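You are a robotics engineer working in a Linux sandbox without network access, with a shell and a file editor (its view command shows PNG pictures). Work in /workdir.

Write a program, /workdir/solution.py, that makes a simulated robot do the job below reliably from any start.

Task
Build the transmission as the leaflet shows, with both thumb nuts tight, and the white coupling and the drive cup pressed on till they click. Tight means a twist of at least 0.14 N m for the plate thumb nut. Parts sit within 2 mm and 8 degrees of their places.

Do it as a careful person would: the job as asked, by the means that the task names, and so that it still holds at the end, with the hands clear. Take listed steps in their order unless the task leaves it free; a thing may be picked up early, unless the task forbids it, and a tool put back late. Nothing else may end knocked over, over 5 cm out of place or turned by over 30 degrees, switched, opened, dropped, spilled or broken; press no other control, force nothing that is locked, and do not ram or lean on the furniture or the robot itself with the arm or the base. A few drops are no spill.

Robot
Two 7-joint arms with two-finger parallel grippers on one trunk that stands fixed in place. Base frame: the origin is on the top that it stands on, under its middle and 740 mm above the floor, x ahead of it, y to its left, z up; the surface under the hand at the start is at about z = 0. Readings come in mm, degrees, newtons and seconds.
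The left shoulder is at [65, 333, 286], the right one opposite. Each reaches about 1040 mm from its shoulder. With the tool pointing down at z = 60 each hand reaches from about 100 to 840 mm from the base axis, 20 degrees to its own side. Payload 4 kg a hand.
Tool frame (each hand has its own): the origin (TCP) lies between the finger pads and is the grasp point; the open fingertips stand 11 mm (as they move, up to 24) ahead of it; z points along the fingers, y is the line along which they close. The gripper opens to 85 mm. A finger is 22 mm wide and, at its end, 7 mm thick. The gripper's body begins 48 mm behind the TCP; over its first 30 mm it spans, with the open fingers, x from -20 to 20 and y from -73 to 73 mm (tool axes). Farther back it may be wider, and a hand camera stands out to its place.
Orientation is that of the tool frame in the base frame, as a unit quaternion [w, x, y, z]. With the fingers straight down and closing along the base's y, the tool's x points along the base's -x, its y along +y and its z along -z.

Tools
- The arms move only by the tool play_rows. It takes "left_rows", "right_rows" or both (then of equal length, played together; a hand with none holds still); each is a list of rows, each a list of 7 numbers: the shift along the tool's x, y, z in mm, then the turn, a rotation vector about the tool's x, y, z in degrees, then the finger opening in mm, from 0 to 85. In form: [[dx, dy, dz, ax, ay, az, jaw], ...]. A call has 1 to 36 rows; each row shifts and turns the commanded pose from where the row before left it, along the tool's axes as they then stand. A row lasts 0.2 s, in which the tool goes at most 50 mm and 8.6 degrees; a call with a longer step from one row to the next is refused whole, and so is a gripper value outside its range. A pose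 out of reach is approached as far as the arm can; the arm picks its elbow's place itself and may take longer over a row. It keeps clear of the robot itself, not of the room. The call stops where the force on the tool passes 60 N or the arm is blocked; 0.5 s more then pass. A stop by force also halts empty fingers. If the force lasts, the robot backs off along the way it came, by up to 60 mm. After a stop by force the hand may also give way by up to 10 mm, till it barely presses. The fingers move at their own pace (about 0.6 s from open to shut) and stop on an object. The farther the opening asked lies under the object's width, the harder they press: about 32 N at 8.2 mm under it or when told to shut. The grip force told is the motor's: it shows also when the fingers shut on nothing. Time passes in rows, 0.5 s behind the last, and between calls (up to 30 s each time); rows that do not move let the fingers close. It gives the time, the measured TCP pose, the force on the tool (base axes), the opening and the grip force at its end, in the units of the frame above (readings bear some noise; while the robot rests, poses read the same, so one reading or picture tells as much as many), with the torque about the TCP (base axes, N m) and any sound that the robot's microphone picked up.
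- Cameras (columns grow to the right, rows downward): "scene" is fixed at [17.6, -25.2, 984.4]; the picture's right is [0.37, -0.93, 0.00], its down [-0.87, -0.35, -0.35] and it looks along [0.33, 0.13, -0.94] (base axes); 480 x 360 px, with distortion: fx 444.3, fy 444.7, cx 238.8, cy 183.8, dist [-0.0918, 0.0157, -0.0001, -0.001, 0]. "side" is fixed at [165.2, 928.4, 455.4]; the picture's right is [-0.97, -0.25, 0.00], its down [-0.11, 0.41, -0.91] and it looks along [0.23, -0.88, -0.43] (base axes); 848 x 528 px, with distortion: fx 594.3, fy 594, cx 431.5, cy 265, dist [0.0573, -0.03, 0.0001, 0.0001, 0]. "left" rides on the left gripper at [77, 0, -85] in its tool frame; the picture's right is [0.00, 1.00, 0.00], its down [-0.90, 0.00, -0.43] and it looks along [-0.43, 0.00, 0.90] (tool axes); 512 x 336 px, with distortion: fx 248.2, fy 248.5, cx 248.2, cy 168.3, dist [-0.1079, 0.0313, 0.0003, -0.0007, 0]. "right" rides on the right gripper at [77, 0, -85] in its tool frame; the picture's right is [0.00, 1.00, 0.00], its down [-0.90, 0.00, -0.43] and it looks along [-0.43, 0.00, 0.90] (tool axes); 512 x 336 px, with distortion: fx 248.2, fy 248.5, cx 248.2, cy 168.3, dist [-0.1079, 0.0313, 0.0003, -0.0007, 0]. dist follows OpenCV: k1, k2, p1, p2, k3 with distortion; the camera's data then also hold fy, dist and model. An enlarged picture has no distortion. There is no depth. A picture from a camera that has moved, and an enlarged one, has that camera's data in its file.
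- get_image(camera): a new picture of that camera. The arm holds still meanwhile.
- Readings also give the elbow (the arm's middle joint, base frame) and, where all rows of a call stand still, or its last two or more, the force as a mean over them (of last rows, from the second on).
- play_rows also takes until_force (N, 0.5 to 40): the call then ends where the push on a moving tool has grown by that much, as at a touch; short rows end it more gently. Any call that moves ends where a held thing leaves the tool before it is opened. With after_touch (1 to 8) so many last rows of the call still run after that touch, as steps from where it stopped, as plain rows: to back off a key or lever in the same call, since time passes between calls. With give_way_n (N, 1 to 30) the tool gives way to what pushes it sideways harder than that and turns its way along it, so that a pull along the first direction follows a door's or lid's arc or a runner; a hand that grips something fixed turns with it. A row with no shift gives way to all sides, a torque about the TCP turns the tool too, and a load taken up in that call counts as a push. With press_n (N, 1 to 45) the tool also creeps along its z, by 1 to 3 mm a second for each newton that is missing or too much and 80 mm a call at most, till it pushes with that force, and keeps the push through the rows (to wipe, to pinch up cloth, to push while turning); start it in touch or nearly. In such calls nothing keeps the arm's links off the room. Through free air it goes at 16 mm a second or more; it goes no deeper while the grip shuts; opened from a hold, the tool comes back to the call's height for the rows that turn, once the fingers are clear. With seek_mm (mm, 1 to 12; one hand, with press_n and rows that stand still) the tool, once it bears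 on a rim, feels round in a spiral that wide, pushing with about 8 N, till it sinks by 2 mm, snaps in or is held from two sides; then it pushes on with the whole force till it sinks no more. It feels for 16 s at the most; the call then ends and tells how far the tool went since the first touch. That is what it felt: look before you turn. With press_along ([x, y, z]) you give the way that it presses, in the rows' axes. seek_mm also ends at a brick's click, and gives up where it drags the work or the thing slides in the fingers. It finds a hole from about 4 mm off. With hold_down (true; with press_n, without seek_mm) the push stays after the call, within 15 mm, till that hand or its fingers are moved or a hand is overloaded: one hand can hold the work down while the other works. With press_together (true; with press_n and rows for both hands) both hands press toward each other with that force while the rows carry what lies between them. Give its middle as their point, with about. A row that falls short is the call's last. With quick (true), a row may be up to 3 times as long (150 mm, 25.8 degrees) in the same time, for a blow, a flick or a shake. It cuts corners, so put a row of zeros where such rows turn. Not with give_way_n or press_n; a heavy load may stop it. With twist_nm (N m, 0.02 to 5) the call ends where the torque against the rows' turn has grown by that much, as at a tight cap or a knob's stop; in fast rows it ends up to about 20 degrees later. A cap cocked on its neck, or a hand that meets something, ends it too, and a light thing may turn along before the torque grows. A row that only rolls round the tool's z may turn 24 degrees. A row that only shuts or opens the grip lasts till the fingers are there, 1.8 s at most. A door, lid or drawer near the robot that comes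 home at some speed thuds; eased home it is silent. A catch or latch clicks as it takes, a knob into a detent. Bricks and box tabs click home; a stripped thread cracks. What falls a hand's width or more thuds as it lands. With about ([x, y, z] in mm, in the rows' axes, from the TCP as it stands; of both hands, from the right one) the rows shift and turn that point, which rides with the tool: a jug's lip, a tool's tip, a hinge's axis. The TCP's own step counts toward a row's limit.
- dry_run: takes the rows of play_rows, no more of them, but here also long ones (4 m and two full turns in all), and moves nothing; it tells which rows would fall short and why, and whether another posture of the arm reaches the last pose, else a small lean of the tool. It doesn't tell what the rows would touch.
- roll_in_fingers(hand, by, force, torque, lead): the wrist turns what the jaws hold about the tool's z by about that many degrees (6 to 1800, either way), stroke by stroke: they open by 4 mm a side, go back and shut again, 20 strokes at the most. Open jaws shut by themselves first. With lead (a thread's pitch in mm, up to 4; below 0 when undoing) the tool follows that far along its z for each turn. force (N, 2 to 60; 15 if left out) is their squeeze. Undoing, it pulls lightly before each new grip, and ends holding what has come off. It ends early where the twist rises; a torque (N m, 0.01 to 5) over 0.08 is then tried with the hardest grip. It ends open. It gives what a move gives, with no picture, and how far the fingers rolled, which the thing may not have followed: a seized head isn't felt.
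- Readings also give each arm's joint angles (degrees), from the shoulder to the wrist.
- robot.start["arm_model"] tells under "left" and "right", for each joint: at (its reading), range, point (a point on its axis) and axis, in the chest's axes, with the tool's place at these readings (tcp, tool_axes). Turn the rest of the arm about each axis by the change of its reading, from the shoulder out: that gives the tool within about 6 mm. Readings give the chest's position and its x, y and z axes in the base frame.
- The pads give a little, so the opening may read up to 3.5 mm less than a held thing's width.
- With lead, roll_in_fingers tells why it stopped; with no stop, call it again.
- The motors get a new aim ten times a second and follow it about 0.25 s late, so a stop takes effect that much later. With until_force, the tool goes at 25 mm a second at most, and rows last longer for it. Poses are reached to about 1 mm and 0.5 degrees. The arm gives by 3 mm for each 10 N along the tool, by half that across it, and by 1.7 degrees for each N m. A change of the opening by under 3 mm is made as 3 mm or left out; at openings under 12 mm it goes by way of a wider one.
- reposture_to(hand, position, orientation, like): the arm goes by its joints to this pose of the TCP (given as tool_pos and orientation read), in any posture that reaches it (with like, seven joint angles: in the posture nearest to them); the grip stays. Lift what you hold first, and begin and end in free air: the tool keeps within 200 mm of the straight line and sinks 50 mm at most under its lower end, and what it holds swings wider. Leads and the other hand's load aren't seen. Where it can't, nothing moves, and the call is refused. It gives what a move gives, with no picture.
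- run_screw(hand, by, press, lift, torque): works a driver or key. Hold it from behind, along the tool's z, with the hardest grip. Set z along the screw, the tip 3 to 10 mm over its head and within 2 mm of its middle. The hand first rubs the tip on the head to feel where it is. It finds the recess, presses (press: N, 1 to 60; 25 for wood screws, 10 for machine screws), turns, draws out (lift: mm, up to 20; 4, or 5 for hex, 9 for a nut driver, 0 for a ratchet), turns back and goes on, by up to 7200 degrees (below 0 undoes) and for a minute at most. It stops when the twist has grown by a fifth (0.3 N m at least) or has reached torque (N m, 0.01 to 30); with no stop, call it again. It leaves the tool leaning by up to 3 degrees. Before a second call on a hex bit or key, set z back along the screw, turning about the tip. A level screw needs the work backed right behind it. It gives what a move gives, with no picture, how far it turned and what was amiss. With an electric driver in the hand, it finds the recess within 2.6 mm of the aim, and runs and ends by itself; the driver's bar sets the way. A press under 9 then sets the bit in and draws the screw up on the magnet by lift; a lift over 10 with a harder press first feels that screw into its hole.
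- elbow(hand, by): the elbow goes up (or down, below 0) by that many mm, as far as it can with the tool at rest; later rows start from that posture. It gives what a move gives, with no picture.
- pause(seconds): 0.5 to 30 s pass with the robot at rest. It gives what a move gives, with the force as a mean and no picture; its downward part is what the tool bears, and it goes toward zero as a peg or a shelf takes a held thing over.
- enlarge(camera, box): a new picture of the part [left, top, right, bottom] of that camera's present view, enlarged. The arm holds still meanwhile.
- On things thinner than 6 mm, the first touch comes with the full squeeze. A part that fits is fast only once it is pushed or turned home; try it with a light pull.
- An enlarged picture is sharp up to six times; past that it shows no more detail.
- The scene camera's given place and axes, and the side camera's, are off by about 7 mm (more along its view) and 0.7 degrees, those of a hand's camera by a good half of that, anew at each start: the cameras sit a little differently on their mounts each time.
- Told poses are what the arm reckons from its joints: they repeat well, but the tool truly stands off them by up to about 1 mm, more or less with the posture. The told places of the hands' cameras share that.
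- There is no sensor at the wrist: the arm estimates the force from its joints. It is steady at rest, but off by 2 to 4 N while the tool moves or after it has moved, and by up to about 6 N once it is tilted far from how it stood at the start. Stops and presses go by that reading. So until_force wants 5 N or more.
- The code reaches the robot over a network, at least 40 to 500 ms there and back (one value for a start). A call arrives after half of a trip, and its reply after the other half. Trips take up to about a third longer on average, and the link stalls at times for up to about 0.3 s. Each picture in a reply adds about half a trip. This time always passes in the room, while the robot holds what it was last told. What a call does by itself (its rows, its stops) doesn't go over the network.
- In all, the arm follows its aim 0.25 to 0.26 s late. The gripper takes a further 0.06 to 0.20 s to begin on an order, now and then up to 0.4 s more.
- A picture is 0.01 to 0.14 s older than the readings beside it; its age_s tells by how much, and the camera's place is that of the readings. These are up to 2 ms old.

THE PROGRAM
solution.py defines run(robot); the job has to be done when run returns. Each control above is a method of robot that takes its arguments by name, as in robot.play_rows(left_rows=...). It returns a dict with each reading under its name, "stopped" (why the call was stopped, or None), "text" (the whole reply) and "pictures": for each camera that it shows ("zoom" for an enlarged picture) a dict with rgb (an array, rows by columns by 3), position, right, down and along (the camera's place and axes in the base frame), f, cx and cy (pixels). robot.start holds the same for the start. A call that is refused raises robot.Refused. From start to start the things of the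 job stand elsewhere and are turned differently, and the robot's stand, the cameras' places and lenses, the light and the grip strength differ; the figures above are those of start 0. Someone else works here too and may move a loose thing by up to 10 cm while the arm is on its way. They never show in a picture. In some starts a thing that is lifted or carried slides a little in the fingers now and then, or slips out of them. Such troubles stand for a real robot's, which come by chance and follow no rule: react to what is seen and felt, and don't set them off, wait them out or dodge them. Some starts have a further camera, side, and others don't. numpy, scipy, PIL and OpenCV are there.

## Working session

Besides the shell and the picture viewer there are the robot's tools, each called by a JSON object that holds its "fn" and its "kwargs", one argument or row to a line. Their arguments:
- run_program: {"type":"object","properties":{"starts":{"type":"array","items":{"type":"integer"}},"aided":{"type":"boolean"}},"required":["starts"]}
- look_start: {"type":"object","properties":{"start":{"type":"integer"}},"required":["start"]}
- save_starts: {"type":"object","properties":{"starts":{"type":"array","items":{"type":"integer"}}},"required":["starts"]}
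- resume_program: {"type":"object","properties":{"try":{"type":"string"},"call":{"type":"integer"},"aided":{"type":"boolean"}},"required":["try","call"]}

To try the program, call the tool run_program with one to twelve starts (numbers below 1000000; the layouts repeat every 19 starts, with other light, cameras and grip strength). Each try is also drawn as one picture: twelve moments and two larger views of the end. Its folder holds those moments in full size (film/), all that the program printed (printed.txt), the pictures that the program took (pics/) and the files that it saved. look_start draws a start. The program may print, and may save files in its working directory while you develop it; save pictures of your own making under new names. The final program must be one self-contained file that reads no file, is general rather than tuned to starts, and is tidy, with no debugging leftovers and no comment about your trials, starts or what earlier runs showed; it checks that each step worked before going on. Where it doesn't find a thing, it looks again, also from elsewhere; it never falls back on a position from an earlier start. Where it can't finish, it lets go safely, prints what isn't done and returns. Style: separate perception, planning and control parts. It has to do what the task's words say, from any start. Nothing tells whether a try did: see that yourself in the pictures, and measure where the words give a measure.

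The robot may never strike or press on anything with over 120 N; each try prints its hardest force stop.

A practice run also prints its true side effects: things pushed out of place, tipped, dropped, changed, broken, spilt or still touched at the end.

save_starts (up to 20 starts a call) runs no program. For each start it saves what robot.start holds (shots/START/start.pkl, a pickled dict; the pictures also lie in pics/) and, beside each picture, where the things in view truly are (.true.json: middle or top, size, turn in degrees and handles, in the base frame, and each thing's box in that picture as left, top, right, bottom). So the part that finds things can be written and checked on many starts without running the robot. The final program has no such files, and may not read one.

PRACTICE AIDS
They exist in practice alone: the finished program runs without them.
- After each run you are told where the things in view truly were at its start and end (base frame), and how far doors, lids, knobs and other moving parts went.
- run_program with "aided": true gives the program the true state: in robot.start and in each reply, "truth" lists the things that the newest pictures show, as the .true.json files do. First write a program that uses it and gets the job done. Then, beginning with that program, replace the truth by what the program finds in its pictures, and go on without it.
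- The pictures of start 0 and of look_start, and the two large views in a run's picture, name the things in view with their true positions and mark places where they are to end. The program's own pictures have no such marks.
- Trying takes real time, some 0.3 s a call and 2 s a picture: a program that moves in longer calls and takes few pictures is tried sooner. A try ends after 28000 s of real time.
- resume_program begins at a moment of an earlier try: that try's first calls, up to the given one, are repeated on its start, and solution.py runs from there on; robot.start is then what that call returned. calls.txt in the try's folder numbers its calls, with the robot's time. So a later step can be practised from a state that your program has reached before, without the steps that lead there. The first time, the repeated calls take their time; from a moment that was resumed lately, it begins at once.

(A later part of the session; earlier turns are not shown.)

```bash
cd /workdir; grep -n "" runs/029_start129/printed.txt | sed -n '30,130p' | cut -c1-190
```

```text
30:[154 t255]   seat d025 vs base [0.29 0.02 0.01] alone [ 0.03  0.02 -0.02]
31:[156 t258]   touch bearing over 0.8 [-0.16  0.17] F [-0.6  0.2  1.9]
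32:[162 t264]   base d026 0.1s [327.73 -13.18   0.27] lean 0.1 hd -102.3 moved [0.29 0.12 0.05] s0.82
33:[162 t264]   slot d027 0.1s bearing misfit [0.28 0.3  0.58] s0.81 
34:[162 t264] PLAN small gear 0.7s left from [418.66 346.67  28.  ] lean 0 tilt 0 w 7.5 open 23.5 cost 1.5 
35:[168 t273]   again small gear d028 0.1s [418.84 346.48   0.06] lean 0.1 hd -0.0 moved [ 0.15 -0.21  0.07] s0.59 
36:[171 t276]   there True [418.88 346.49   0.01] 0.48/0.53 d029
37:[176 t282]   hand d030 0.1s foot [ 0.8   0.21 64.52] change [0.1  0.21 0.05] [ 0.24 -0.14 -0.  ] s0.36
38:[180 t287]   base d031 0.1s [328.31 -12.02  -0.61] lean 0.2 hd -102.2 moved [ 0.58  1.16 -0.88] s0.75
39:[184 t289]   hand d032 0.1s foot [ 0.85  0.31 64.53] change [0.05 0.1  0.01] [0.   0.08 0.  ] s0.37
40:[184 t289]   seat d033 vs base [-0.08  0.18  0.09] alone [-0.09  0.09 -0.05]
41:[186 t294]   touch small gear over 0.4 [0.18 0.46] F [-0.4  1.2 -0.1]
42:[192 t299]   base d034 0.1s [328.26 -11.5   -0.69] lean 0.1 hd -102.2 moved [-0.05  0.52 -0.08] s0.81
43:[192 t299]   slot d035 0.1s small gear misfit [ 0.29 -0.02  0.25] s0.53 
44:[192 t299] PLAN idler gear 0.8s left from [507.3  295.55  23.87] lean 0 tilt 0 w 7.5 open 23.5 cost 0.3 
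45:[197 t306]   again idler gear d036 0.1s [507.86 295.28   0.06] lean 0.0 hd -0.0 moved [ 0.56 -0.27  0.19] s0.59 
46:[200 t309]   there False [507.86 295.26   0.05] 0.01/0.44 d037
47:idler gear: the idler gear has been moved
48:[218 t332]   over d038 17.6s 12 views; missing [] new idler gear [580. 240.  24.] L0 s0.32 ;
49:[218 t332] PLAN idler gear 15.0s left from [579.66 240.29  24.07] lean 0 tilt -22 w 7.5 open 23.5 cost 5.9 
50:[223 t369]   again idler gear d039 2.1s [578.87 238.16   0.48] lean 6.9 hd 0.2 moved [-3.35 -0.84  0.24] s0.27 
51:[226 t374]   there True [579.2  238.29   0.36] 0.18/0.26 d040
52:idler gear: the fingers did not get hold of the idler gear
53:[249 t404]   base d041 0.2s [328.22 -11.89   0.2 ] lean 0.0 hd -102.3 moved [-0.04 -0.38  0.89] s0.82
54:[249 t404]   over d042 44.6s 12 views; missing [] new idler gear [472. 127.  19.] L60 s0.23 ;
55:[256 t453]   again idler gear d043 3.7s None
56:[299 t492]   base d044 0.4s [327.97 -12.11  -1.33] lean 0.2 hd -102.2 moved [-0.25 -0.22 -1.53] s0.66
57:[299 t492]   over d045 105.3s 32 views; missing [] new idler gear [578. 228.  17.] L91 s0.34 ;
58:[307 t573]   again idler gear d046 3.7s None
59:[326 t634]   over d047 7.3s 12 views; missing ['idler gear'] new 
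60:[333 t666]   again idler gear d048 3.3s None
61:[349 t691]   over d049 14.1s 12 views; missing [] new idler gear [359. -71.  26.] L130 s0.35 ;
62:[356 t727]   again idler gear d050 3.6s None
63:[363 t756]   again idler gear d051 3.2s None
64:[379 t781]   base d052 0.2s [327.27 -13.1   -0.26] lean 0.2 hd -102.0 moved [-0.69 -0.99  1.07] s0.59
65:[379 t781]   over d053 31.4s 12 views; missing [] new idler gear [305.  51.  42.] L57 s0.35 ;
66:[386 t832]   again idler gear d054 3.5s None
67:[393 t882]   again idler gear d055 3.4s None
68:[409 t906]   over d056 21.5s 12 views; missing [] new idler gear [581. 231.  24.] L0 s0.21 ;
69:[417 t966]   again idler gear d057 3.3s None
70:[434 t991]   over d058 15.6s 12 views; missing [] new idler gear [582. 240.  24.] L0 s0.20 ;
71:[437 t1012]   again idler gear d059 1.4s [571.86 225.4   23.02] lean 102.4 hd -136.2 moved [ 6.64  2.05 -6.07] s0.36 
72:[437 t1012] PLAN idler gear 98.1s left from [588.73 241.68  17.87] lean 102 tilt 120 w 7.5 open 16.5 cost 26.7 RELAY
73:[442 t1050]   again idler gear d060 2.3s [570.57 222.05  23.75] lean 107.6 hd -129.2 moved [-0.68 -4.88 -1.37] s0.29 
74:[445 t1054]   there True [571.15 221.91  24.16] 0.22/0.31 d061
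75:idler gear: the fingers did not get hold of the idler gear
76:[459 t1077]   over d062 17.2s 4 views; missing [] new idler gear [282. -55.  33.] L85 s0.32 ;
77:[466 t1114]   again idler gear d063 3.9s None
78:[509 t1155]   base d064 0.4s [327.97 -12.31  -0.99] lean 0.1 hd -102.2 moved [ 0.7   0.78 -0.74] s0.65
79:[509 t1155]   over d065 83.3s 32 views; missing [] new idler gear [ 233. -617.   16.] L125 s0.30 ;
80:[517 t1219]   again idler gear d066 3.0s None
81:[522 t1263]   again idler gear d067 1.3s [570.29 226.53  21.75] lean 101.3 hd -136.4 moved [ 13.4    3.72 -14.1 ] s0.36 
82:[522 t1263] PLAN idler gear 88.1s left from [586.88 243.23  17.05] lean 101 tilt 120 w 7.5 open 16.5 cost 34.2 RELAY
83:[527 t1301]   again idler gear d068 2.4s [571.91 224.81  22.91] lean 103.5 hd -140.3 moved [ 2.23 -2.64  0.25] s0.27 
84:[530 t1306]   there False [571.95 224.62  22.38] 0.08/0.33 d069
85:idler gear: the idler gear has been moved
86:[577 t1348]   base d070 0.4s [327.92 -12.16  -1.11] lean 0.2 hd -102.1 moved [-0.05  0.15 -0.12] s0.66
87:[577 t1348]   over d071 91.9s 32 views; missing [] new idler gear [ 242. -608.   19.] L55 s0.20 ;
88:[595 t1405]   over d072 6.0s 12 views; missing ['idler gear'] new 
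89:[612 t1464]   over d073 13.3s 12 views; missing [] new idler gear [357. -77.  33.] L49 s0.25 ;
90:[619 t1498]   again idler gear d074 3.4s None
91:[626 t1530]   again idler gear d075 3.4s None
92:[642 t1554]   base d076 0.2s [327.33 -13.66   0.21] lean 0.2 hd -102.0 moved [-0.59 -1.5   1.32] s0.67
93:[642 t1554]   over d077 33.7s 12 views; missing ['idler gear'] new 
94:[658 t1606]   over d078 21.3s 12 views; missing [] new idler gear [378.  -6.  32.] L121 s0.21 ;
95:[665 t1647]   again idler gear d079 3.8s None
96:[672 t1687]   again idler gear d080 3.7s None
97:[689 t1712]   over d081 14.1s 12 views; missing ['idler gear'] new 
98:[696 t1753]   again idler gear d082 2.9s None
99:[712 t1777]   over d083 1.2s 12 views; missing ['idler gear'] new 
100:[713 t1781]   .. reposture_to   stopped (left hand): the force on the tool passed its limit at 61 N (the readings are from
101:idler gear: the left arm was stopped: stopped (left hand): the force on the tool passed its limit at 61 N (the readings are from after the stop); the commanded pose is now the measured o
102:[756 t1818]   base d084 0.3s [328.12 -12.01  -0.26] lean 0.0 hd -102.3 moved [ 0.79  1.65 -0.47] s0.63
103:[756 t1818]   over d085 77.3s 32 views; missing [] new idler gear [ 310. -618.   16.] L125 s0.21 ;
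104:[774 t1876]   over d086 6.7s 12 views; missing ['idler gear'] new 
105:[781 t1926]   again idler gear d087 3.3s None
106:[797 t1952]   over d088 14.1s 12 views; missing ['idler gear'] new 
107:[813 t1999]   base d089 0.2s [327.65 -13.85   0.73] lean 0.2 hd -102.0 moved [-0.47 -1.84  0.99] s0.66
108:[813 t1999]   over d090 36.4s 12 views; missing [] new idler gear [385.  32.  32.] L119 s0.21 ;
109:[820 t2049]   again idler gear d091 3.4s None
110:[836 t2100]   over d092 19.7s 12 views; missing ['idler gear'] new 
111:[843 t2151]   again idler gear d093 2.8s None
112:[860 t2176]   over d094 16.2s 12 views; missing [] new idler gear [249. 271.  26.] L54 s0.24 ;
113:[867 t2210]   again idler gear d095 2.9s None
114:[870 t2228]   again idler gear d096 1.1s [574.25 241.73   0.64] lean 1.4 hd -0.0 moved [-8.28 -0.6   0.47] s0.26 
115:[870 t2228] PLAN idler gear 50.3s left from [573.68 241.61  24.63] lean 1 tilt -22 w 7.5 open 23.5 cost 9.1 
116:[875 t2265]   again idler gear d097 2.0s [576.46 242.58  -0.44] lean 0.1 hd 0.0 moved [ 2.8   0.96 -1.08] s0.27 
117:[878 t2270]   there True [576.31 242.75  -0.37] 0.18/0.23 d098
118:idler gear: the fingers did not get hold of the idler gear
119:[928 t2315]   base d099 0.3s [327.98 -12.17  -1.68] lean 0.1 hd -102.2 moved [ 0.33  1.68 -2.41] s0.66
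120:[928 t2315]   over d100 77.3s 32 views; missing [] new idler gear [ 234. -618.   16.] L125 s0.20 ;
121:[946 t2372]   over d101 9.6s 12 views; missing ['idler gear'] new 
122:[951 t2421]   again idler gear d102 1.0s [574.07 241.27   0.08] lean 0.1 hd -0.0 moved [-4.69 -4.68  1.15] s0.24 
123:[951 t2421] PLAN idler gear 51.9s left from [574.05 241.26  24.08] lean 0 tilt -22 w 7.5 open 23.5 cost 12.1 
124:[956 t2457]   again idler gear d103 2.0s None
125:idler gear: the idler gear is no longer where it was
126:[963 t2464]   over d104 2.9s 4 views; missing ['idler gear'] new 
127:[980 t2490]   base d105 0.1s [328.12 -12.27  -0.15] lean 0.1 hd -102.3 moved [ 0.14 -0.1   1.52] s0.80
128:[980 t2490]   over d106 36.3s 12 views; missing ['idler gear'] new 
129:[987 t2541]   again idler gear d107 2.7s None
130:[1030 t2579]   base d108 0.3s [327.9  -12.19  -1.19] lean 0.2 hd -102.2 moved [-0.22  0.09 -1.04] s0.69
```

View /workdir/runs/029_start129/film.png

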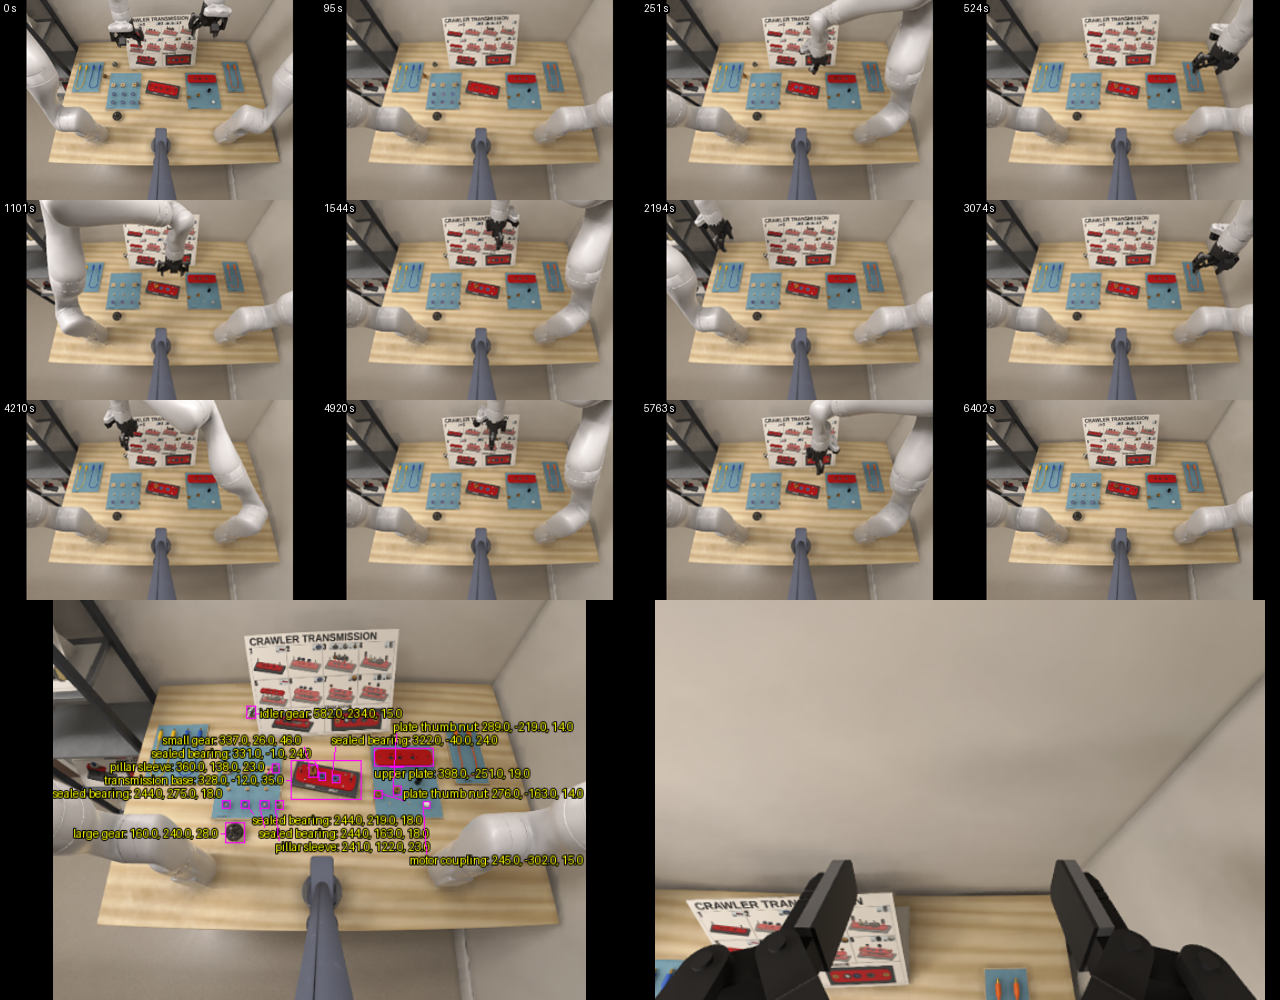

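```bash
cd /workdir; cat src/e_plan.py; sed -n '/^class Room/,$p' src/f_grasp.py | head -330
```

```text
# ======================================================================================
# Planning: reach
# ======================================================================================

class Chain:
    """The kinematics of one arm."""

    def __init__(self, start, hand):
        model, chest = start["arm_model"][hand], np.array(start["chest position"], float)
        self.zero, self.limits = np.array(model["at"], float), np.array(model["range"], float)
        self.points, self.axes = np.array(model["point"]) + chest, unit(np.array(model["axis"], float))
        self.tool = frame(np.array(model["tool_axes"]).T, model["tcp"] + chest)
        self.crosses = [np.cross(np.eye(3), axis) for axis in self.axes]

    def forward(self, joints):
        """The tool's pose, and a point on and the direction of each joint's axis."""
        rotation, offset, points, axes = np.eye(3), np.zeros(3), [], []
        for angle, point, axis, cross in zip(np.radians(joints - self.zero), self.points, self.axes, self.crosses):
            points.append(rotation @ point + offset)
            axes.append(rotation @ axis)
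            rotation = rotation @ (np.eye(3) + math.sin(angle) * cross + (1 - math.cos(angle)) * cross @ cross)
            offset = points[-1] - rotation @ point
        return frame(rotation, offset) @ self.tool, np.array(points), np.array(axes)

    def solve(self, pose, near=None):
        """The joint angles for a tool pose with the elbow up, or None if the joints don't allow it."""
        wrist = pose[:3, 3] - WRIST_LENGTH * pose[:3, 2] - self.points[1]
        if not 230 < np.linalg.norm(wrist) < 735:
            return None
        if near is None:
            azimuth = math.degrees(math.atan2(wrist[1], wrist[0])) * self.axes[0][2]
            near = np.array([azimuth, 30, 0, 100, 0, 50, 0])
            near[6] = heading(inverse(self.forward(near)[0]) @ pose) * np.sign(self.axes[6] @ self.tool[:3, 2])
        joints = np.array(near, float)
        for _ in range(25):
            now, points, axes = self.forward(joints)
            error = np.r_[pose[:3, 3] - now[:3, 3],
                          300 * Rotation.from_matrix(pose[:3, :3] @ now[:3, :3].T).as_rotvec(),
                          -300 * math.radians(joints[2])]
            if abs(error).max() < 0.3:
                joints = (joints + 180) % 360 - 180
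                return joints if self.margin(joints) > 0 else None
            slope = np.vstack([np.cross(axes, now[:3, 3] - points).T, 300 * axes.T, 300 * np.eye(7)[2]])
            step = np.linalg.solve(slope.T @ slope + 50 * np.eye(7), slope.T @ error)
            joints += np.degrees(step / max(1, abs(step).max() / 0.5))
        return None

    def margin(self, joints):
        """How far the joints are from their ends, from a stretched elbow and from a straight wrist."""
        ends = np.minimum(joints - self.limits[:, 0], self.limits[:, 1] - joints) - (5, 5, 5, 2.5, 5, 4, 12)
        return min(ends.min(), joints[3] - 18, abs(joints[5]) - 9)


class Room:
    """The free room of one arm, with one loose part or one slot's part left out."""

    def __init__(self, scene, hand, chain, other_arm, without=None):
        self.chain, self.column, self.failures = chain, COLUMNS[hand], partial(scene.failures, hand)
        walls = [box((-900, -2000, -800), (2000, scene.right, 2000)), box((-900, scene.left, -800), (2000, 2000, 2000)),
                 box((scene.far + 20, -2000, -800), (2000, 2000, 2000))]
        self.hard = walls + other_arm + [solid for solid in scene.fixtures() if solid is not self.column]
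        self.ground = scene.mats + [box((-900, -2000, -50), (2000, 2000, 0))]
        self.built, self.barred = scene.assembly(without), set()
        self.things = [part for part in scene.loose if part is not without] + scene.clutter + scene.leads
        self.pins = np.array([apply(solid.pose, (x, y, z)) for solid in self.built + self.things
                              for x, y, radius, z0, z1 in solid.shape.cylinders if radius < PIN_RADIUS
                              for z in (z0 + radius, z1 - radius)])

    def link_gap(self, postures):
        """How far the arm's links stay from everything, over several postures."""
        joints = np.array([self.chain.forward(posture) for posture in postures], dtype=object)
        tools, points = np.stack(joints[:, 0]), np.stack(joints[:, 1])
        flange = tools[:, :3, 3] - 190 * tools[:, :3, 2]
        upper = np.vstack(np.linspace(points[:, 1], points[:, 3], 9)[2:])
        lower = np.vstack([*np.linspace(points[:, 3], points[:, 5], 8), *np.linspace(points[:, 5], flange, 4)])
        return min(gap(np.vstack([upper, lower]), self.hard + self.ground + self.built + self.things, 54),
                   gap(lower, [self.column], 50))

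    def hand_cost(self, tool, opening, width):
        """A price for how near the hand comes to things on its way down and as it shuts; None if too near."""
        spread = apply(tool, hand_points(opening))
        closing = np.vstack([spread, apply(tool, hand_points(width))])
        if gap(closing, self.ground + self.built) < 0.8:
            return None
        if gap(self.pins, [Solid(finger_shape(jaw), tool) for jaw in (opening, width)]) < PIN_RADIUS:
            return None
        swept = np.vstack([closing] + [spread + (0, 0, rise) for rise in (14, 35, 70)])
        things, hard = gap(swept, self.things), gap(swept, self.hard + [self.column])
        if things < 1.5 or hard < 8 or gap(swept, self.built) < 0.8:
            return None
        repeats = sum(0.4 + (tool[:3, 1] @ other[:3, 1]) ** 8 for other in self.failures(tool))
        return max(0, 8 - things) / 2.5 + max(0, 30 - hard) / 8 + 3 * repeats

    def worth_trying(self, tool, width):
        """A quick test: the fingertips are over the ground, and the arm hasn't failed to stand about there."""
        tips = grid((-PAD_HALF_WIDTH, PAD_HALF_WIDTH), (-width / 2 - 8, width / 2 + 8), [fingertip(width)])
        return rough_place(tool) not in self.barred and gap(apply(tool, tips), self.ground) > 0.8

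    def posture(self, tool, near=None):
        """The joint angles for a tool pose and a price for them, or None if the arm can't stand so."""
        joints = self.chain.solve(tool, near)
        if joints is None or (room := self.link_gap([joints])) < 5:
            self.barred.add(rough_place(tool))
            return None
        return joints, max(0, 14 - self.chain.margin(joints)) / 5 + max(0, 30 - room) / 10

    def everything(self):
        return self.hard + [self.column] + self.ground + self.built + self.things

    def stand(self, tool, outline):
        """The joint angles for a tool pose in free air, or None."""
        found = self.posture(tool) if gap(apply(tool, outline), self.everything()) > 10 else None
        return found[0] if found else None

    def hand_gap(self, postures, outline):
        """How far the points of hand and load stay from everything, over several postures."""
        tools = [self.chain.forward(posture)[0] for posture in postures]
        return gap(np.vstack([apply(tool, outline) for tool in tools]), self.everything())

    def passable(self, start, end, outline, room):
        """Whether the straight way between two postures leaves room for arm, hand and load."""
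        postures = np.linspace(start, end, math.ceil(abs(end - start).max() / 5) + 2)
        at_ends = min(self.hand_gap([start, end], outline), self.link_gap([start, end]))
        return min(self.hand_gap(postures, outline), self.link_gap(postures)) > min(room, at_ends - 2)

    def detours(self, start, end, outline):
        """Postures over and inward of the straight way between two others."""
        vias = [PARKED]
        for share, rise in itertools.product((0.5, 0, 1), (60, 150, 260)):
            between = start + share * (end - start)
            tool = shift(z=rise) @ self.chain.forward(between)[0]
            inward = (330, 0.55 * self.column.pose[1, 3], tool[2, 3]) - tool[:3, 3]
            for pull in (0, 0.5, 1):
                found = self.posture(shift(*(pull * inward)) @ tool, between)
                vias += [found[0]] if found and found[1] < 3 else []
        return [via for via in vias if self.hand_gap([via], outline) > 20]

    def route(self, start, end, outline):
        """The postures by which the arm gets from one to another: with ample room if it can, else with less."""
        if self.passable(start, end, outline, AMPLE_ROOM):
            return [end]
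        nodes = [start, *self.detours(start, end, outline), end]
        free = cache(lambda a, b, room: self.passable(nodes[a], nodes[b], outline, room))
        ways = [list(itertools.pairwise((0, *via, len(nodes) - 1))) for count in (0, 1, 2)
                for via in itertools.permutations(range(1, len(nodes) - 1), count)]
        ways.sort(key=lambda legs: sum(20 + abs(nodes[a] - nodes[b])[:6].max() for a, b in legs))
        for room, legs in itertools.product((AMPLE_ROOM, LEAST_ROOM), ways):
            if all(free(*leg, room) for leg in (legs[0], *legs[::-1])):
                return [nodes[b] for _, b in legs]
        raise NoWay("there is no free way for the arm")


# ======================================================================================
# Planning: where to look from
# ======================================================================================

def camera_at(camera, position, tilt=0.0, yaw=180.0):
    """The tool's pose, fingers down, that puts its camera at a position."""
    facing = turn("z", yaw) @ turn("y", tilt) @ TOOL_DOWN
    return shift(*(position - (facing @ camera.mount)[:3, 3])) @ facing


def survey_poses(hand, camera):
    """Poses from which a hand's camera sees its half of the table."""
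    side = np.sign(COLUMNS[hand].pose[1, 3])
    return [camera_at(camera, (x, side * y, 420), tilt)
            for x, y, tilt in ((460, 330, 13), (460, 110, 13), (300, 110, 0), (310, 330, 0))]


def poses_round(camera, place, away, height):
    """Poses from which a hand's camera sees a place, from several sides."""
    return [camera_at(camera, apply(shift(*place[:2]) @ turn("z", yaw), (-away, 0, height)), 0, yaw)
            for yaw in (180, 100, 260, 20, 140, 220, 60, 300)]


def calibration_poses(hand, base):
    """Poses that show the base from several sides and distances."""
    side = np.sign(COLUMNS[hand].pose[1, 3])
    return [shift(base[0, 3] + off, base[1, 3] + 0.7 * off, z) @ turn("z", 180 + side * yaw) @ TOOL_DOWN
            for yaw, off, z in ((-90, 0, 135), (0, 0, 200), (0, 30, 135), (0, -40, 135), (90, 0, 135), (170, 0, 135))]


def lookouts(room, camera, hover, outline, riders, hiders, points):
    """Two poses near a hover pose from which the camera shows points well, and from different sides."""
    middle, choices = points.mean(0), []
    upright = frame(Rotation.align_vectors([(0, 0, -1)], [hover[:3, 2]])[0].as_matrix() @ hover[:3, :3], hover[:3, 3])
    offsets = [(0, 0)] + [(reach * math.cos(a), reach * math.sin(a))
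                          for reach in (45, 75, 110) for a in np.radians(range(0, 360, 30))]
    for (pose, worth), offset in itertools.product(((hover, 1), (shift(z=30) @ upright, 0.5)), offsets):
        tool = shift(*offset) @ pose
        shown = camera.would_show(points, tool, hiders + [Solid(rider.shape, tool @ rider.pose) for rider in riders])
        choices.append((worth * shown ** 2 / (1 + math.hypot(*offset) / 200), tool))
    chosen = []
    for _ in range(2):
        def merit(choice):
            rays = [unit((tool @ camera.mount)[:3, 3] - middle) for tool in (choice[1], *chosen)]
            return choice[0] * min(angle_between(*rays), 22) if chosen else choice[0]

        free = (tool for _, tool in sorted(choices, key=merit, reverse=True) if room.stand(tool, outline) is not None)
        chosen += itertools.islice(free, 1)
    if len(chosen) < 2:
        raise NoWay("there is no place to look from")
    return chosen[::-1]


# ======================================================================================
# Planning: grips and transfers
# ======================================================================================

HANDY = (250, 0, 0)   # the place that both hands reach best
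DRAGS = (24, 48, 80)  # how far a part may be drawn at a time


@dataclass(eq=False)
class Grip:
    tool: np.ndarray  # in the part's frame
    width: float
    tilt: float
    cost: float


def pad_places(tilt):
    """Where a part's axis may leave the pads: how far beside their middle, and how far behind their tips."""
    if abs(tilt) < 22:
        return [(0, 0)]
    cos, sin, places = math.cos(math.radians(tilt)) + 1e-9, math.sin(math.radians(tilt)), []
    for depth in (3.5, 5.5, 8, 11.5, 15):  # by which the pads' leading corner passes the axis
        beside = min(depth / cos, 2 * PAD_HALF_WIDTH)
        places.append((math.copysign(1, tilt) * (beside - PAD_HALF_WIDTH), (depth - beside * cos) / abs(sin)))
    return places


@cache
def grips(kind):
    """The ways to hold a kind of part, the best first."""
    if kind is PLATE:
        return [Grip(shift(x) @ turn("z", way) @ TOOL_DOWN @ shift(z=-fingertip(56) - rise), 56, 0, rise + abs(x) / 5)
                for x in (0, 30, -30) for rise in (0, 2, 4) for way in (0, 180)]
    found = []
    tilts = (0, 5, -5, 10, -10, 15, -15, 22, -22, 30, -30, 40, -40, 50, -50, 60, -60, 75, -75, 90, -90)
    for (rank, (z0, z1, width)), tilt, share in itertools.product(enumerate(kind.zones), tilts, (1, 0.7, 1.5)):
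        tip, axis = fingertip(width), grid([0], [0], np.arange(z0, z1, 0.25) + 0.125)
        lowest = z1 - min(share * kind.hold, z1 - z0)
        for beside, behind in pad_places(tilt):
            tool = shift(z=lowest) @ turn("y", tilt) @ TOOL_DOWN @ shift(beside, 0, behind - tip)
            local = apply(inverse(tool), axis)
            depth = np.minimum(PAD_HALF_WIDTH - abs(local[:, 0]), tip - local[:, 2])
            contact = 0.25 * (depth > 0).sum()
            if contact < 0.55 * kind.hold or depth.max() < 2.4 or share > 1 and not tilt:
                continue
            cost = abs(tilt) / (12 if tilt > 0 else 8) + 4 * max(0, 1 - contact / kind.hold) + 1.5 * rank
            cost += max(0, min(6, kind.hold) - depth.max()) / 3 + 0.2 * (share > 1)
            found.append(Grip(tool, width, tilt, cost))
            if not kind.reversible and 30 <= abs(tilt) <= 60:
                found.append(Grip(shift(z=z0 + z1) @ turn("x", 180) @ tool, width, 180 - abs(tilt), cost + 6))
    clear = [grip for grip in found if kind.shape.distance(apply(grip.tool, hand_points(grip.width + 3))).min() > 0]
    return sorted(clear, key=lambda grip: grip.cost)


def fall(kind, tilt):
    """How far over the table a kind may be let go with a lean. Only squat parts may fall a little."""
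    return 0 if kind.height > 22 or kind is PLATE else 3 if tilt else 6


@cache
def righting_grips(kind):
    """The grips with which a kind can be stood on the table."""
    return [grip for grip in grips(kind)
            if abs(grip.tilt) <= 60 and apply(grip.tool, hand_points(grip.width + 8))[:, 2].min() > 1 - fall(kind, 0)]


@dataclass(eq=False)
class Stance:
    """How the hand stands at a part's pose, and over it."""
    part: np.ndarray
    opening: float
    rise: float
    joints: np.ndarray
    cost: float


@dataclass(eq=False)
class Transfer:
    """Which hand takes which part, and how. Without a slot, the part is only moved for a better grip."""
    hand: str
    part: Part
    grip: Grip
    pick: Stance
    place: Stance
    slot: Slot
    cost: float


def spins(pose, kind):
    """The poses that a part can't be told from, as far as they offer a grip from above."""
    if kind is PLATE:
        return [pose]
    ends = [end for end in (pose, end_for_end(pose, kind)) if lean(end) < 105] if kind.reversible else [pose]
    return [spun_like(end, turn("y", -90) if lean(end) > 10 else np.eye(4)) @ turn("z", angle)
            for end in ends for angle in range(0, 360, 15)]


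def alike(part, model):
    """Of the poses that a part can't be told from, the one that is turned most like a model."""
    pose = part.pose
    if part.kind is PLATE:
        return pose
    if part.kind.reversible and pose[:3, 2] @ model[:3, 2] < 0:
        pose = end_for_end(pose, part.kind)
    return spun_like(pose, model)


def centred(pose, grip):
    """A part's pose in the tool's frame, after the pads have pushed it into their middle."""
    planned = inverse(grip.tool)
    error = untwist(pose @ grip.tool)
    return twist(error * (1, 0, 1, 0, 1, 0)) @ planned


def best_stance(room, kind, poses, grip, openings, near, mouth=0.0):
    """The cheapest way to stand at one of a part's poses with a grip, or None."""
    best = None
    for pose in poses:
        tool = pose @ grip.tool
        if lean(tool) < 88 or not room.worth_trying(tool, grip.width) or (found := room.posture(tool)) is None:
            continue
        joints, cost = found
        cost += abs(joints[6] - near[6]) / 250 + (180 - lean(tool)) / 40
        if best and cost >= best.cost:
            continue
        costs = [(price + 0.7 * k, opening) for k, opening in enumerate(openings)
                 if (price := room.hand_cost(tool, opening, grip.width)) is not None]
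        lowest = min(apply(tool, hand_points(openings[0]))[:, 2].min(), Solid(kind.shape, pose).corners()[:, 2].min())
        rise = max(TRAVEL_HEIGHT - lowest, mouth + 25 - pose[2, 3])
        if costs and (above := room.posture(shift(z=rise) @ tool, joints)):
            cost += min(costs)[0] + above[1] / 2
            if best is None or cost < best.cost:
                best = Stance(pose, min(costs)[1], rise, above[0], cost)
    return best


def free_spots(scene, most=4):
    """Bare places on the table or a mat, far from other things and within easy reach."""
    places = grid(np.arange(140, 460, 20), np.arange(-300, 301, 20), [0])
    around = scene.floor(places[:, None] + circle(26, 0)[::8, :3])
    places[:, 2] = scene.floor(places)
    room = np.min([solid.distance(places + (0, 0, 3)) for solid in scene.obstacles()], 0)
    room[np.ptp(around, axis=1) > 0] = 0
    worth, spots = np.minimum(room, 50) - np.linalg.norm((places - HANDY) / (12, 25, 4), axis=1), []
    for k in np.argsort(-worth):
        if room[k] > 24 and all(np.linalg.norm(places[k] - spot) > 70 for spot in spots):
            spots.append(places[k])
    return [shift(*spot) for spot in spots[:most]]


def resting_poses(kind, scene, tilt):
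    """The poses in which a kind may be let go at free spots, to rest with a lean."""
    pose = turn("y", tilt) @ shift(*-kind.shape.middle)
    pose = shift(z=fall(kind, tilt) - apply(pose, kind.shape.edges[:, :3])[:, 2].min()) @ pose
    poses = [spot @ turn("z", way) @ pose for spot in free_spots(scene) for way in range(0, 360, 30)]
    return [pose @ turn("z", spin) for pose in poses for spin in (0, 180)[:1 + bool(tilt)]
            if gap(apply(pose, kind.shape.edges[::3, :3]), scene.obstacles()) > 5]


def plan_transfer(scene, slot, rooms, postures, busy):
    """The cheapest transfer of a loose part into a slot. Where there is none, one to a free spot that brings
    it nearer to upright or within better reach, or else None. rooms(hand, part) gives an arm's free room."""
    kind, seat = slot.kind, shift(z=slot.kind.drop) @ slot.pose(scene.base)
    parts, rooms = scene.at_hand(kind), cache(rooms)
    if not parts:
        raise Trouble(f"no {kind.name} is in sight")

    def pick_at(pose, grip, hand, part):
        openings = [min(grip.width + extra, FULL_OPENING) for extra in (16, 9)]
        return best_stance(rooms(hand, part), kind, spins(pose, kind), grip, openings, postures[hand])

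    @cache
    def pick_with(grip, hand, part):
        return pick_at(part.pose, grip, hand, part)

    def leads_on(pose):
        return any(pick_at(pose, grip, hand, parts[0]) for grip in righting_grips(kind) for hand in postures)
```

```bash
cd /workdir; ls runs/029_start129 | grep -v '^d[0-9]'; f=$(ls runs/029_start129/*log* 2>/dev/null | head -1); grep -n "passed its limit" runs/029_start129/printed.txt | grep reposture | cut -c1-80; grep -B3 "passed its limit" $f | cut -c1-200 | head -50; grep -n "def read_room" -A62 src/d_scene.py; grep -n "def fixtures" -A10 src/d_scene.py
```

```text
calls.txt
film
film.png
log.txt
pics
printed.txt
solution.py
state0074.pkl
state0103.pkl
state0133.pkl
state0162.pkl
state0192.pkl
state0202.pkl
state0231.pkl
state0451.pkl
state0532.pkl
state0713.pkl
state0883.pkl
state0957.pkl
state1153.pkl
state1336.pkl
state1493.pkl
state1669.pkl
state1819.pkl
state1999.pkl
state2174.pkl
state2331.pkl
100:[713 t1781]   .. reposture_to   stopped (left hand): the force on the tool p
161:[1336 t3435]   .. reposture_to   stopped (left hand): the force on the tool 
193:[1669 t4295]   .. reposture_to   stopped (left hand): the force on the tool 
205:[1819 t4659]   .. reposture_to   stopped (left hand): the force on the tool 
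222:[1999 t5121]   .. reposture_to   stopped (left hand): the force on the tool 
251:[2331 t5976]   .. reposture_to   stopped (left hand): the force on the tool 
265:[2495 t6394]   .. reposture_to   stopped (left hand): the force on the tool 
698 t1767.3 reposture_to left   {} -> [481.5 577.9 234.6] F[-3.1 -5.5 -4.1] M[ 0.55 -0.24  0.04] w85.3 {'head pan, tilt': [-0.2, 66.1]}
703 t1770.9 reposture_to left   {} -> [488.2 577.7 236.5] F[-0.1  1.1 -1.1] M[-0.16  0.12 -0.03] w85.3 {'the left forearm leant on something, up to 38 N': '', 'head pan, tilt': [-0.2, 66.1], 'hardest 
708 t1776.6 reposture_to left   {} -> [452.  594.6 232.1] F[-47.6   6.4  -1.8] M[-0.49 -4.08  2.12] w85.3 {'the left forearm leant on something, up to 38 N': '', 'head pan, tilt': [-0.2, 66.1], 'harde
713 t1781.0 reposture_to left   {} -> [461.3 584.1 240.4] F[-0.6  0.  -0.5] M[ 0.15  0.02 -0.07] w85.3 {'stopped': 'stopped (left hand): the force on the tool passed its limit at 61 N (the readings ar
--
1321 t3421.2 reposture_to left   {} -> [481.3 578.2 234.4] F[-1.1 -5.7  0. ] M[ 0.58 -0.05 -0.04] w85.3 {'head pan, tilt': [-0.2, 66.1], 'hardest press of base, trunk or arm so far': '34 N', 'stops so
1326 t3424.8 reposture_to left   {} -> [488.  577.9 236.4] F[-0.7 -0.9 -2.1] M[ 0.16 -0.02  0.08] w85.3 {'the left forearm leant on something, up to 44 N': '', 'head pan, tilt': [-0.2, 66.1], 'hardest
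1331 t3430.5 reposture_to left   {} -> [451.7 593.8 232.3] F[-48.8   4.6  -3.5] M[-0.39 -4.21  2.16] w85.3 {'the left forearm leant on something, up to 28 N': '', 'head pan, tilt': [-0.2, 66.1], 'hard
1336 t3434.9 reposture_to left   {} -> [457.8 588.2 237.1] F[-1.9  1.9 -0.9] M[-0.17 -0.23  0.  ] w85.3 {'stopped': 'stopped (left hand): the force on the tool passed its limit at 60 N (the readings a
--
1654 t4281.2 reposture_to left   {} -> [481.5 578.  234.5] F[-2.5 -5.8 -2.2] M[ 0.42 -0.15  0.06] w85.3 {'head pan, tilt': [-0.2, 66.1], 'hardest press of base, trunk or arm so far': '36 N', 'stops so
1659 t4284.8 reposture_to left   {} -> [487.6 577.5 236. ] F[ 1.7  0.8 -1.3] M[-0.05  0.37 -0.01] w85.3 {'the left forearm leant on something, up to 32 N': '', 'head pan, tilt': [-0.2, 66.1], 'hardest
1664 t4290.5 reposture_to left   {} -> [451.8 594.1 231.9] F[-45.3   3.9  -4.6] M[-0.07 -3.69  1.95] w85.3 {'the left forearm leant on something, up to 39 N': '', 'head pan, tilt': [-0.2, 66.1], 'hard
1669 t4294.9 reposture_to left   {} -> [461.1 583.7 237.6] F[1.4 0.1 0.2] M[-0.07  0.24 -0.01] w85.3 {'stopped': 'stopped (left hand): the force on the tool passed its limit at 60 N (the readings are 
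--
1804 t4645.0 reposture_to left   {} -> [481.2 578.3 234.5] F[-0.5 -5.7 -0.8] M[0.51 0.18 0.08] w85.3 {'head pan, tilt': [-0.2, 66.1], 'hardest press of base, trunk or arm so far': '36 N', 'stops so fa
1809 t4648.6 reposture_to left   {} -> [489.  578.7 236.7] F[ 0.3 -0.7 -0.8] M[ 0.13  0.03 -0.04] w85.3 {'the left forearm leant on something, up to 56 N': '', 'head pan, tilt': [-0.2, 66.1], 'hardest
1814 t4654.2 reposture_to left   {} -> [452.1 595.  232.7] F[-48.6   7.8  -2.2] M[-0.67 -4.18  2.12] w85.3 {'the left forearm leant on something, up to 38 N': '', 'head pan, tilt': [-0.2, 66.1], 'hard
1819 t4659.0 reposture_to left   {} -> [457.9 590.2 236.4] F[-1.7  1.5 -0.8] M[-0.11 -0.15 -0.05] w85.3 {'stopped': 'stopped (left hand): the force on the tool passed its limit at 60 N (the readings a
--
1984 t5107.3 reposture_to left   {} -> [482.  578.  233.7] F[-0.7 -6.1 -1.8] M[ 0.48  0.05 -0.08] w85.3 {'head pan, tilt': [-0.2, 66.1], 'hardest press of base, trunk or arm so far': '53 N', 'stops so
1989 t5110.9 reposture_to left   {} -> [488.3 578.6 236.5] F[ 0.4 -0.6 -2.3] M[0.12 0.08 0.04] w85.3 {'the left forearm leant on something, up to 39 N': '', 'head pan, tilt': [-0.2, 66.1], 'hardest pr
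1994 t5116.6 reposture_to left   {} -> [452.3 593.8 231.8] F[-48.1   3.8  -3.3] M[-0.35 -4.08  2.17] w85.3 {'the left forearm leant on something, up to 35 N': '', 'head pan, tilt': [-0.2, 66.1], 'hard
1999 t5121.2 reposture_to left   {} -> [461.1 582.1 242.5] F[ 0.  -2.1 -0.7] M[ 0.3  -0.08  0.01] w85.3 {'stopped': 'stopped (left hand): the force on the tool passed its limit at 61 N (the readings a
--
2316 t5962.5 reposture_to left   {} -> [481.7 578.2 234.4] F[-0.5 -6.4 -0.5] M[ 0.68  0.28 -0.02] w85.3 {'head pan, tilt': [-0.2, 66.1], 'hardest press of base, trunk or arm so far': '53 N', 'stops so
2321 t5966.1 reposture_to left   {} -> [487.6 579.6 235.9] F[-0.7 -0.8 -3.1] M[ 0.08 -0.08 -0.11] w85.3 {'the left forearm leant on something, up to 37 N': '', 'head pan, tilt': [-0.2, 66.1], 'hardest
2326 t5971.8 reposture_to left   {} -> [452.2 595.  232.4] F[-48.5   3.9  -5.8] M[-0.23 -4.08  2.04] w85.3 {'the left forearm leant on something, up to 28 N': '', 'head pan, tilt': [-0.2, 66.1], 'hard
2331 t5976.5 reposture_to left   {} -> [458.3 588.9 237. ] F[ 0.8 -0.5 -2.3] M[ 0.15  0.22 -0.05] w85.3 {'stopped': 'stopped (left hand): the force on the tool passed its limit at 60 N (the readings a
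--
2480 t6380.9 reposture_to left   {} -> [482.2 577.4 234.2] F[-1.1 -6.  -5. ] M[ 0.49  0.1  -0.02] w85.3 {'head pan, tilt': [-0.2, 66.1], 'hardest press of base, trunk or arm so far': '53 N', 'stops so
2485 t6384.5 reposture_to left   {} -> [487.4 577.3 237. ] F[ 0.8 -1.9 -1.3] M[0.27 0.2  0.06] w85.3 {'the left forearm leant on something, up to 48 N': '', 'head pan, tilt': [-0.2, 66.1], 'hardest pr
2490 t6390.1 reposture_to left   {} -> [451.9 594.5 231.8] F[-47.1   4.5  -3. ] M[-0.41 -3.95  2.21] w85.3 {'the left forearm leant on something, up to 37 N': '', 'head pan, tilt': [-0.2, 66.1], 'hard
2495 t6394.2 reposture_to left   {} -> [461.6 585.  239.1] F[ 1.6 -1.   0. ] M[0.22 0.23 0.03] w85.3 {'stopped': 'stopped (left hand): the force on the tool passed its limit at 62 N (the readings are 
163:def read_room(scene, views):
164-    """Finds the table's edges, the mats, the leads and the leaflet."""
165-    chart = Overhead(views, [*COLUMNS.values(), *MAST])
166-
167-    def extent(axis, share):
168-        bare = chart.bare.sum(1 - axis) / np.maximum(chart.seen.sum(1 - axis), 50)
169-        places = np.moveaxis(chart.cells, axis, 0)[ndimage.median_filter(bare, 9) > share, 0, axis]
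170-        return places.min(), places.max()
171-
172-    (scene.right, scene.left), scene.far = extent(1, 0.45), extent(0, 0.25)[1]
173-    teal = ndimage.binary_closing(chart.shares[Colour.MAT] >= 0.5, np.ones((5, 5)))
174-    scene.mats = [slab(cells, 2.5, MAT_TOP) for cells in chart.blobs(teal, 6, 5000)]
175-    bright = chart.shares[[Colour.BLUE, Colour.BRASS, Colour.OTHER]].sum(0) > 0.4
176-    scene.leads = [slab(cells, 6, CLUTTER_TOP) for cells in chart.blobs(bright & on_mats(scene, chart), 2, 400)
177-                   if rectangle(cells)[1] > 130]
178-    for cells in chart.blobs(chart.strange(scene), 10, 24000)[:1]:
179-        rows = np.unique(cells[:, 1])
180-        front = np.array([cells[cells[:, 1] == y, 0].min() for y in rows])
181-        slope = np.median((front[40:] - front[:-40]) / (rows[40:] - rows[:-40]))
182-        offset = np.median(front - slope * rows)
183-        edge = rows[abs(front - slope * rows - offset) < 10]
184-        middle = (edge[0] + edge[-1]) / 2
185-        foot = shift(offset + slope * middle - 2, middle) @ turn("z", -math.degrees(math.atan(slope)))
186-        scene.leaflet = leaflet_stand(foot, (edge[-1] - edge[0]) * math.hypot(1, slope) + 8)
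187-
188-
189-def views_of(point, views, hiders=(), most=3):
190-    """The views that show a place best: those with the finest grain that hold its surroundings too."""
191-    around = point + grid((-14, 0, 14), (-14, 0, 14), (0, 15))
192-    shares = [view.shows(around, hiders).mean() for view in views]
193-    ranked = sorted((view.grain(point) / share ** 3, k) for k, (view, share) in enumerate(zip(views, shares))
194-                    if share > 0.4)
195-    chosen = []
196-    for _, k in ranked:
197-        if all(np.linalg.norm(views[k].eye - other.eye) > 10 for other in chosen):
198-            chosen.append(views[k])
199-    return chosen[:most]
200-
201-
202-def colour_share(colours, points, views, hiders=()):
203-    """The share of the visible points that have one of the colours."""
204-    seen = [sample(view.colours, view.project(points)[None], cv2.INTER_NEAREST)[0][view.shows(points, hiders)]
205-            for view in views]
206-    return np.isin(np.concatenate(seen), colours).sum() / max(sum(map(len, seen)), 1)
207-
208-
209-def red_patches(chart):
210-    return chart.blobs(ndimage.binary_closing(chart.shares[Colour.RED] >= 0.4, np.ones((5, 5))), 10, 3000)
211-
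212-
213-def find_plate(kind, views, scene, hiders):
214-    """The base or the loose upper plate: the red patch that its outline fits best."""
215-    best = None
216-    for cells in red_patches(Overhead(views, hiders)):
217-        rough, _, _ = rectangle(cells)
218-        ends = apply(rough, [(-60, 0, 20), (0, 0, 20), (60, 0, 20)])
219-        chosen = list(dict.fromkeys(view for end in ends for view in views_of(end, views, hiders, 2)))
220-        levels = [0] if kind is BASE else [PLATE_REST, scene.floor(ends).max()]
221-        for level, flip in itertools.product(levels, (0, 180)):
222-            poses = [shift(z=level) @ rough @ turn("z", flip + a) for a in span(4, 2)]
223-            pose = search(kind.shape, poses, grid(span(24, 2), span(24, 2), [0]), chosen, 2, hiders)
224-            pose = fit(kind.shape, pose, chosen, (5, 5, 0.3, 0.1, 0.1, 3), hiders, (4, 3, 2, 1.5, 1))
225-            score = agreement(kind.shape, pose, chosen, hiders, 2 if kind is BASE else 1)
63:    def fixtures(self):
64-        return [*COLUMNS.values(), *MAST] + [self.leaflet] * (self.leaflet is not None)
65-
66-    def obstacles(self):
67-        return self.fixtures() + self.assembly() + self.loose + self.clutter + self.leads
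68-
69-    def needed(self, kind):
70-        return sum(slot.kind is kind and not slot.filled for slot in self.slots)
71-
72-    def missing(self, kind):
73-        return max(0, self.needed(kind) - sum(part.kind is kind for part in self.loose))
```

```bash
cd /workdir; sed -n '/^def plan_transfer/,$p' src/f_grasp.py | tail -n +14
```

```text
    def pick_with(grip, hand, part):
        return pick_at(part.pose, grip, hand, part)

    def leads_on(pose):
        return any(pick_at(pose, grip, hand, parts[0]) for grip in righting_grips(kind) for hand in postures)

    def cheapest(choices, targets, goal):
        best = None
        for grip, hand, part in itertools.product(choices, postures, parts):
            cost = grip.cost + 1.5 * (hand != busy)
            if best and cost + 1.5 >= best.cost:
                continue
            pick = pick_with(grip, hand, part)
            if pick is None or best and cost + pick.cost >= best.cost:
                continue
            place = best_stance(rooms(hand, part), kind, targets, grip, [grip.width + 8], pick.joints, slot.mouth)
            if place and (best is None or cost + pick.cost + place.cost < best.cost):
                best = Transfer(hand, part, grip, pick, place, goal, cost + pick.cost + place.cost)
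        return best

    if not any(itertools.starmap(pick_with, itertools.product(grips(kind), postures, parts))):
        return None
    plan = cheapest([grip for grip in grips(kind) if abs(grip.tilt) <= kind.most_tilt], spins(seat, kind), slot)
    plan = plan or cheapest(righting_grips(kind), resting_poses(kind, scene, 0), None)
    for tilt in kind.topples:
        plan = plan or cheapest(grips(kind), resting_poses(kind, scene, tilt), None)
    for tilt in kind.rests:
        if not plan and 35 < tilt < min(100, max(lean(part.pose) for part in parts) + 20):
            plan = cheapest(grips(kind), list(filter(leads_on, resting_poses(kind, scene, tilt))), None)
    return plan


@dataclass(eq=False)
class Visit:
    """Which hand goes to a part, and how it meets it: to one in a slot, or to a loose one that it draws some way."""
    hand: str
    grip: Grip
    place: Stance
    slot: Slot = None
    way: np.ndarray = None


def fingertips_on(height, tilt=0):
    """The shut fingers, standing on something of a height; with a tilt, on their lower corner."""
    corner = shift(PAD_HALF_WIDTH * np.sign(tilt), 0, -fingertip(0))
    return Grip(shift(z=height) @ turn("y", tilt) @ TOOL_DOWN @ corner, 0, tilt, 0)


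def plan_visit(scene, slot, rooms, postures, busy):
    """The cheapest way to stand straight over a slot's part: round a nut, with shut fingers
    on cup or coupling, and well clear of anything else."""
    kind, visits = slot.kind, []
    grip, opening = fingertips_on(kind.height if kind in FASTENED else TRAVEL_HEIGHT - slot.z), 0
    if kind is NUT:
        grip, opening = grips(NUT)[0], grips(NUT)[0].width + 8
    for hand, joints in postures.items():
        if place := best_stance(rooms(hand, slot), kind, spins(slot.pose(scene.base), kind), grip, [opening], joints):
            visits.append(Visit(hand, grip, place, slot))
    if not visits:
        raise Trouble(f"the {slot.name} is out of reach")
    return min(visits, key=lambda visit: visit.place.cost + 2.5 * (visit.hand != busy))


def ways_out(scene, part):
    """The shifts that take a part into no other thing, in the order of the free room that they give it."""
    rims, found = apply(part.pose, part.shape.edges[::3, :3]), []
    others = [solid for solid in scene.obstacles() if solid is not part]
    limits = [min(gap(rims, [solid]), 2) - 2 for solid in others]
    for way in np.vstack([length * circle(1, 0)[:, :3] for length in DRAGS]):
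        swept = np.vstack([rims + share * way for share in (0.2, 0.45, 0.7, 1)])
        if all(gap(swept, [solid]) > limit for solid, limit in zip(others, limits)):
            room = sum(min(gap(rims + way, [solid]), solid.shape.size / 3) for solid in others)
            found.append((room - math.dist(part.middle + way, HANDY) / 10 - np.linalg.norm(way) / 8, way))
    return [way for _, way in sorted(found, key=lambda entry: -entry[0])]


def drag_holds(part, way):
    """The places at which fingertips can draw a part along, each with their tilt. A plate has pockets to hook into."""
    if part.kind is PLATE:
        pockets = apply(part.pose, grid(sorted(POCKETS, key=abs), [0], [PLATE_THICKNESS]))
        return list(itertools.product(pockets, (25, -25)))
    columns = [part.middle + ahead * unit(way) + grid(span(6, 3), span(6, 3), span(30, 1)) for ahead in (0, 4, 8)]
    tops = [(*column.mean(0)[:2], column[part.distance(column) < 1, 2].max(initial=0)) for column in columns]
    return list(itertools.product(tops, (0, 25)))


def plan_drag(scene, part, rooms, postures):
    """How to draw a part that can't be gripped toward free room, under the shut fingertips; or None."""
    for way, hand in itertools.product(ways_out(scene, part)[:8], postures):
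        room = rooms(hand, part)
        for spot, tilt in drag_holds(part, way):
            grip, poses = fingertips_on(0, tilt), [shift(*spot) @ turn("z", angle) for angle in range(0, 360, 15)]
            place = best_stance(room, part.kind, poses, grip, [0], postures[hand])
            if place and best_stance(room, part.kind, [shift(*way) @ place.part], grip, [0], place.joints):
                return Visit(hand, grip, place, way=way)
    return None
```

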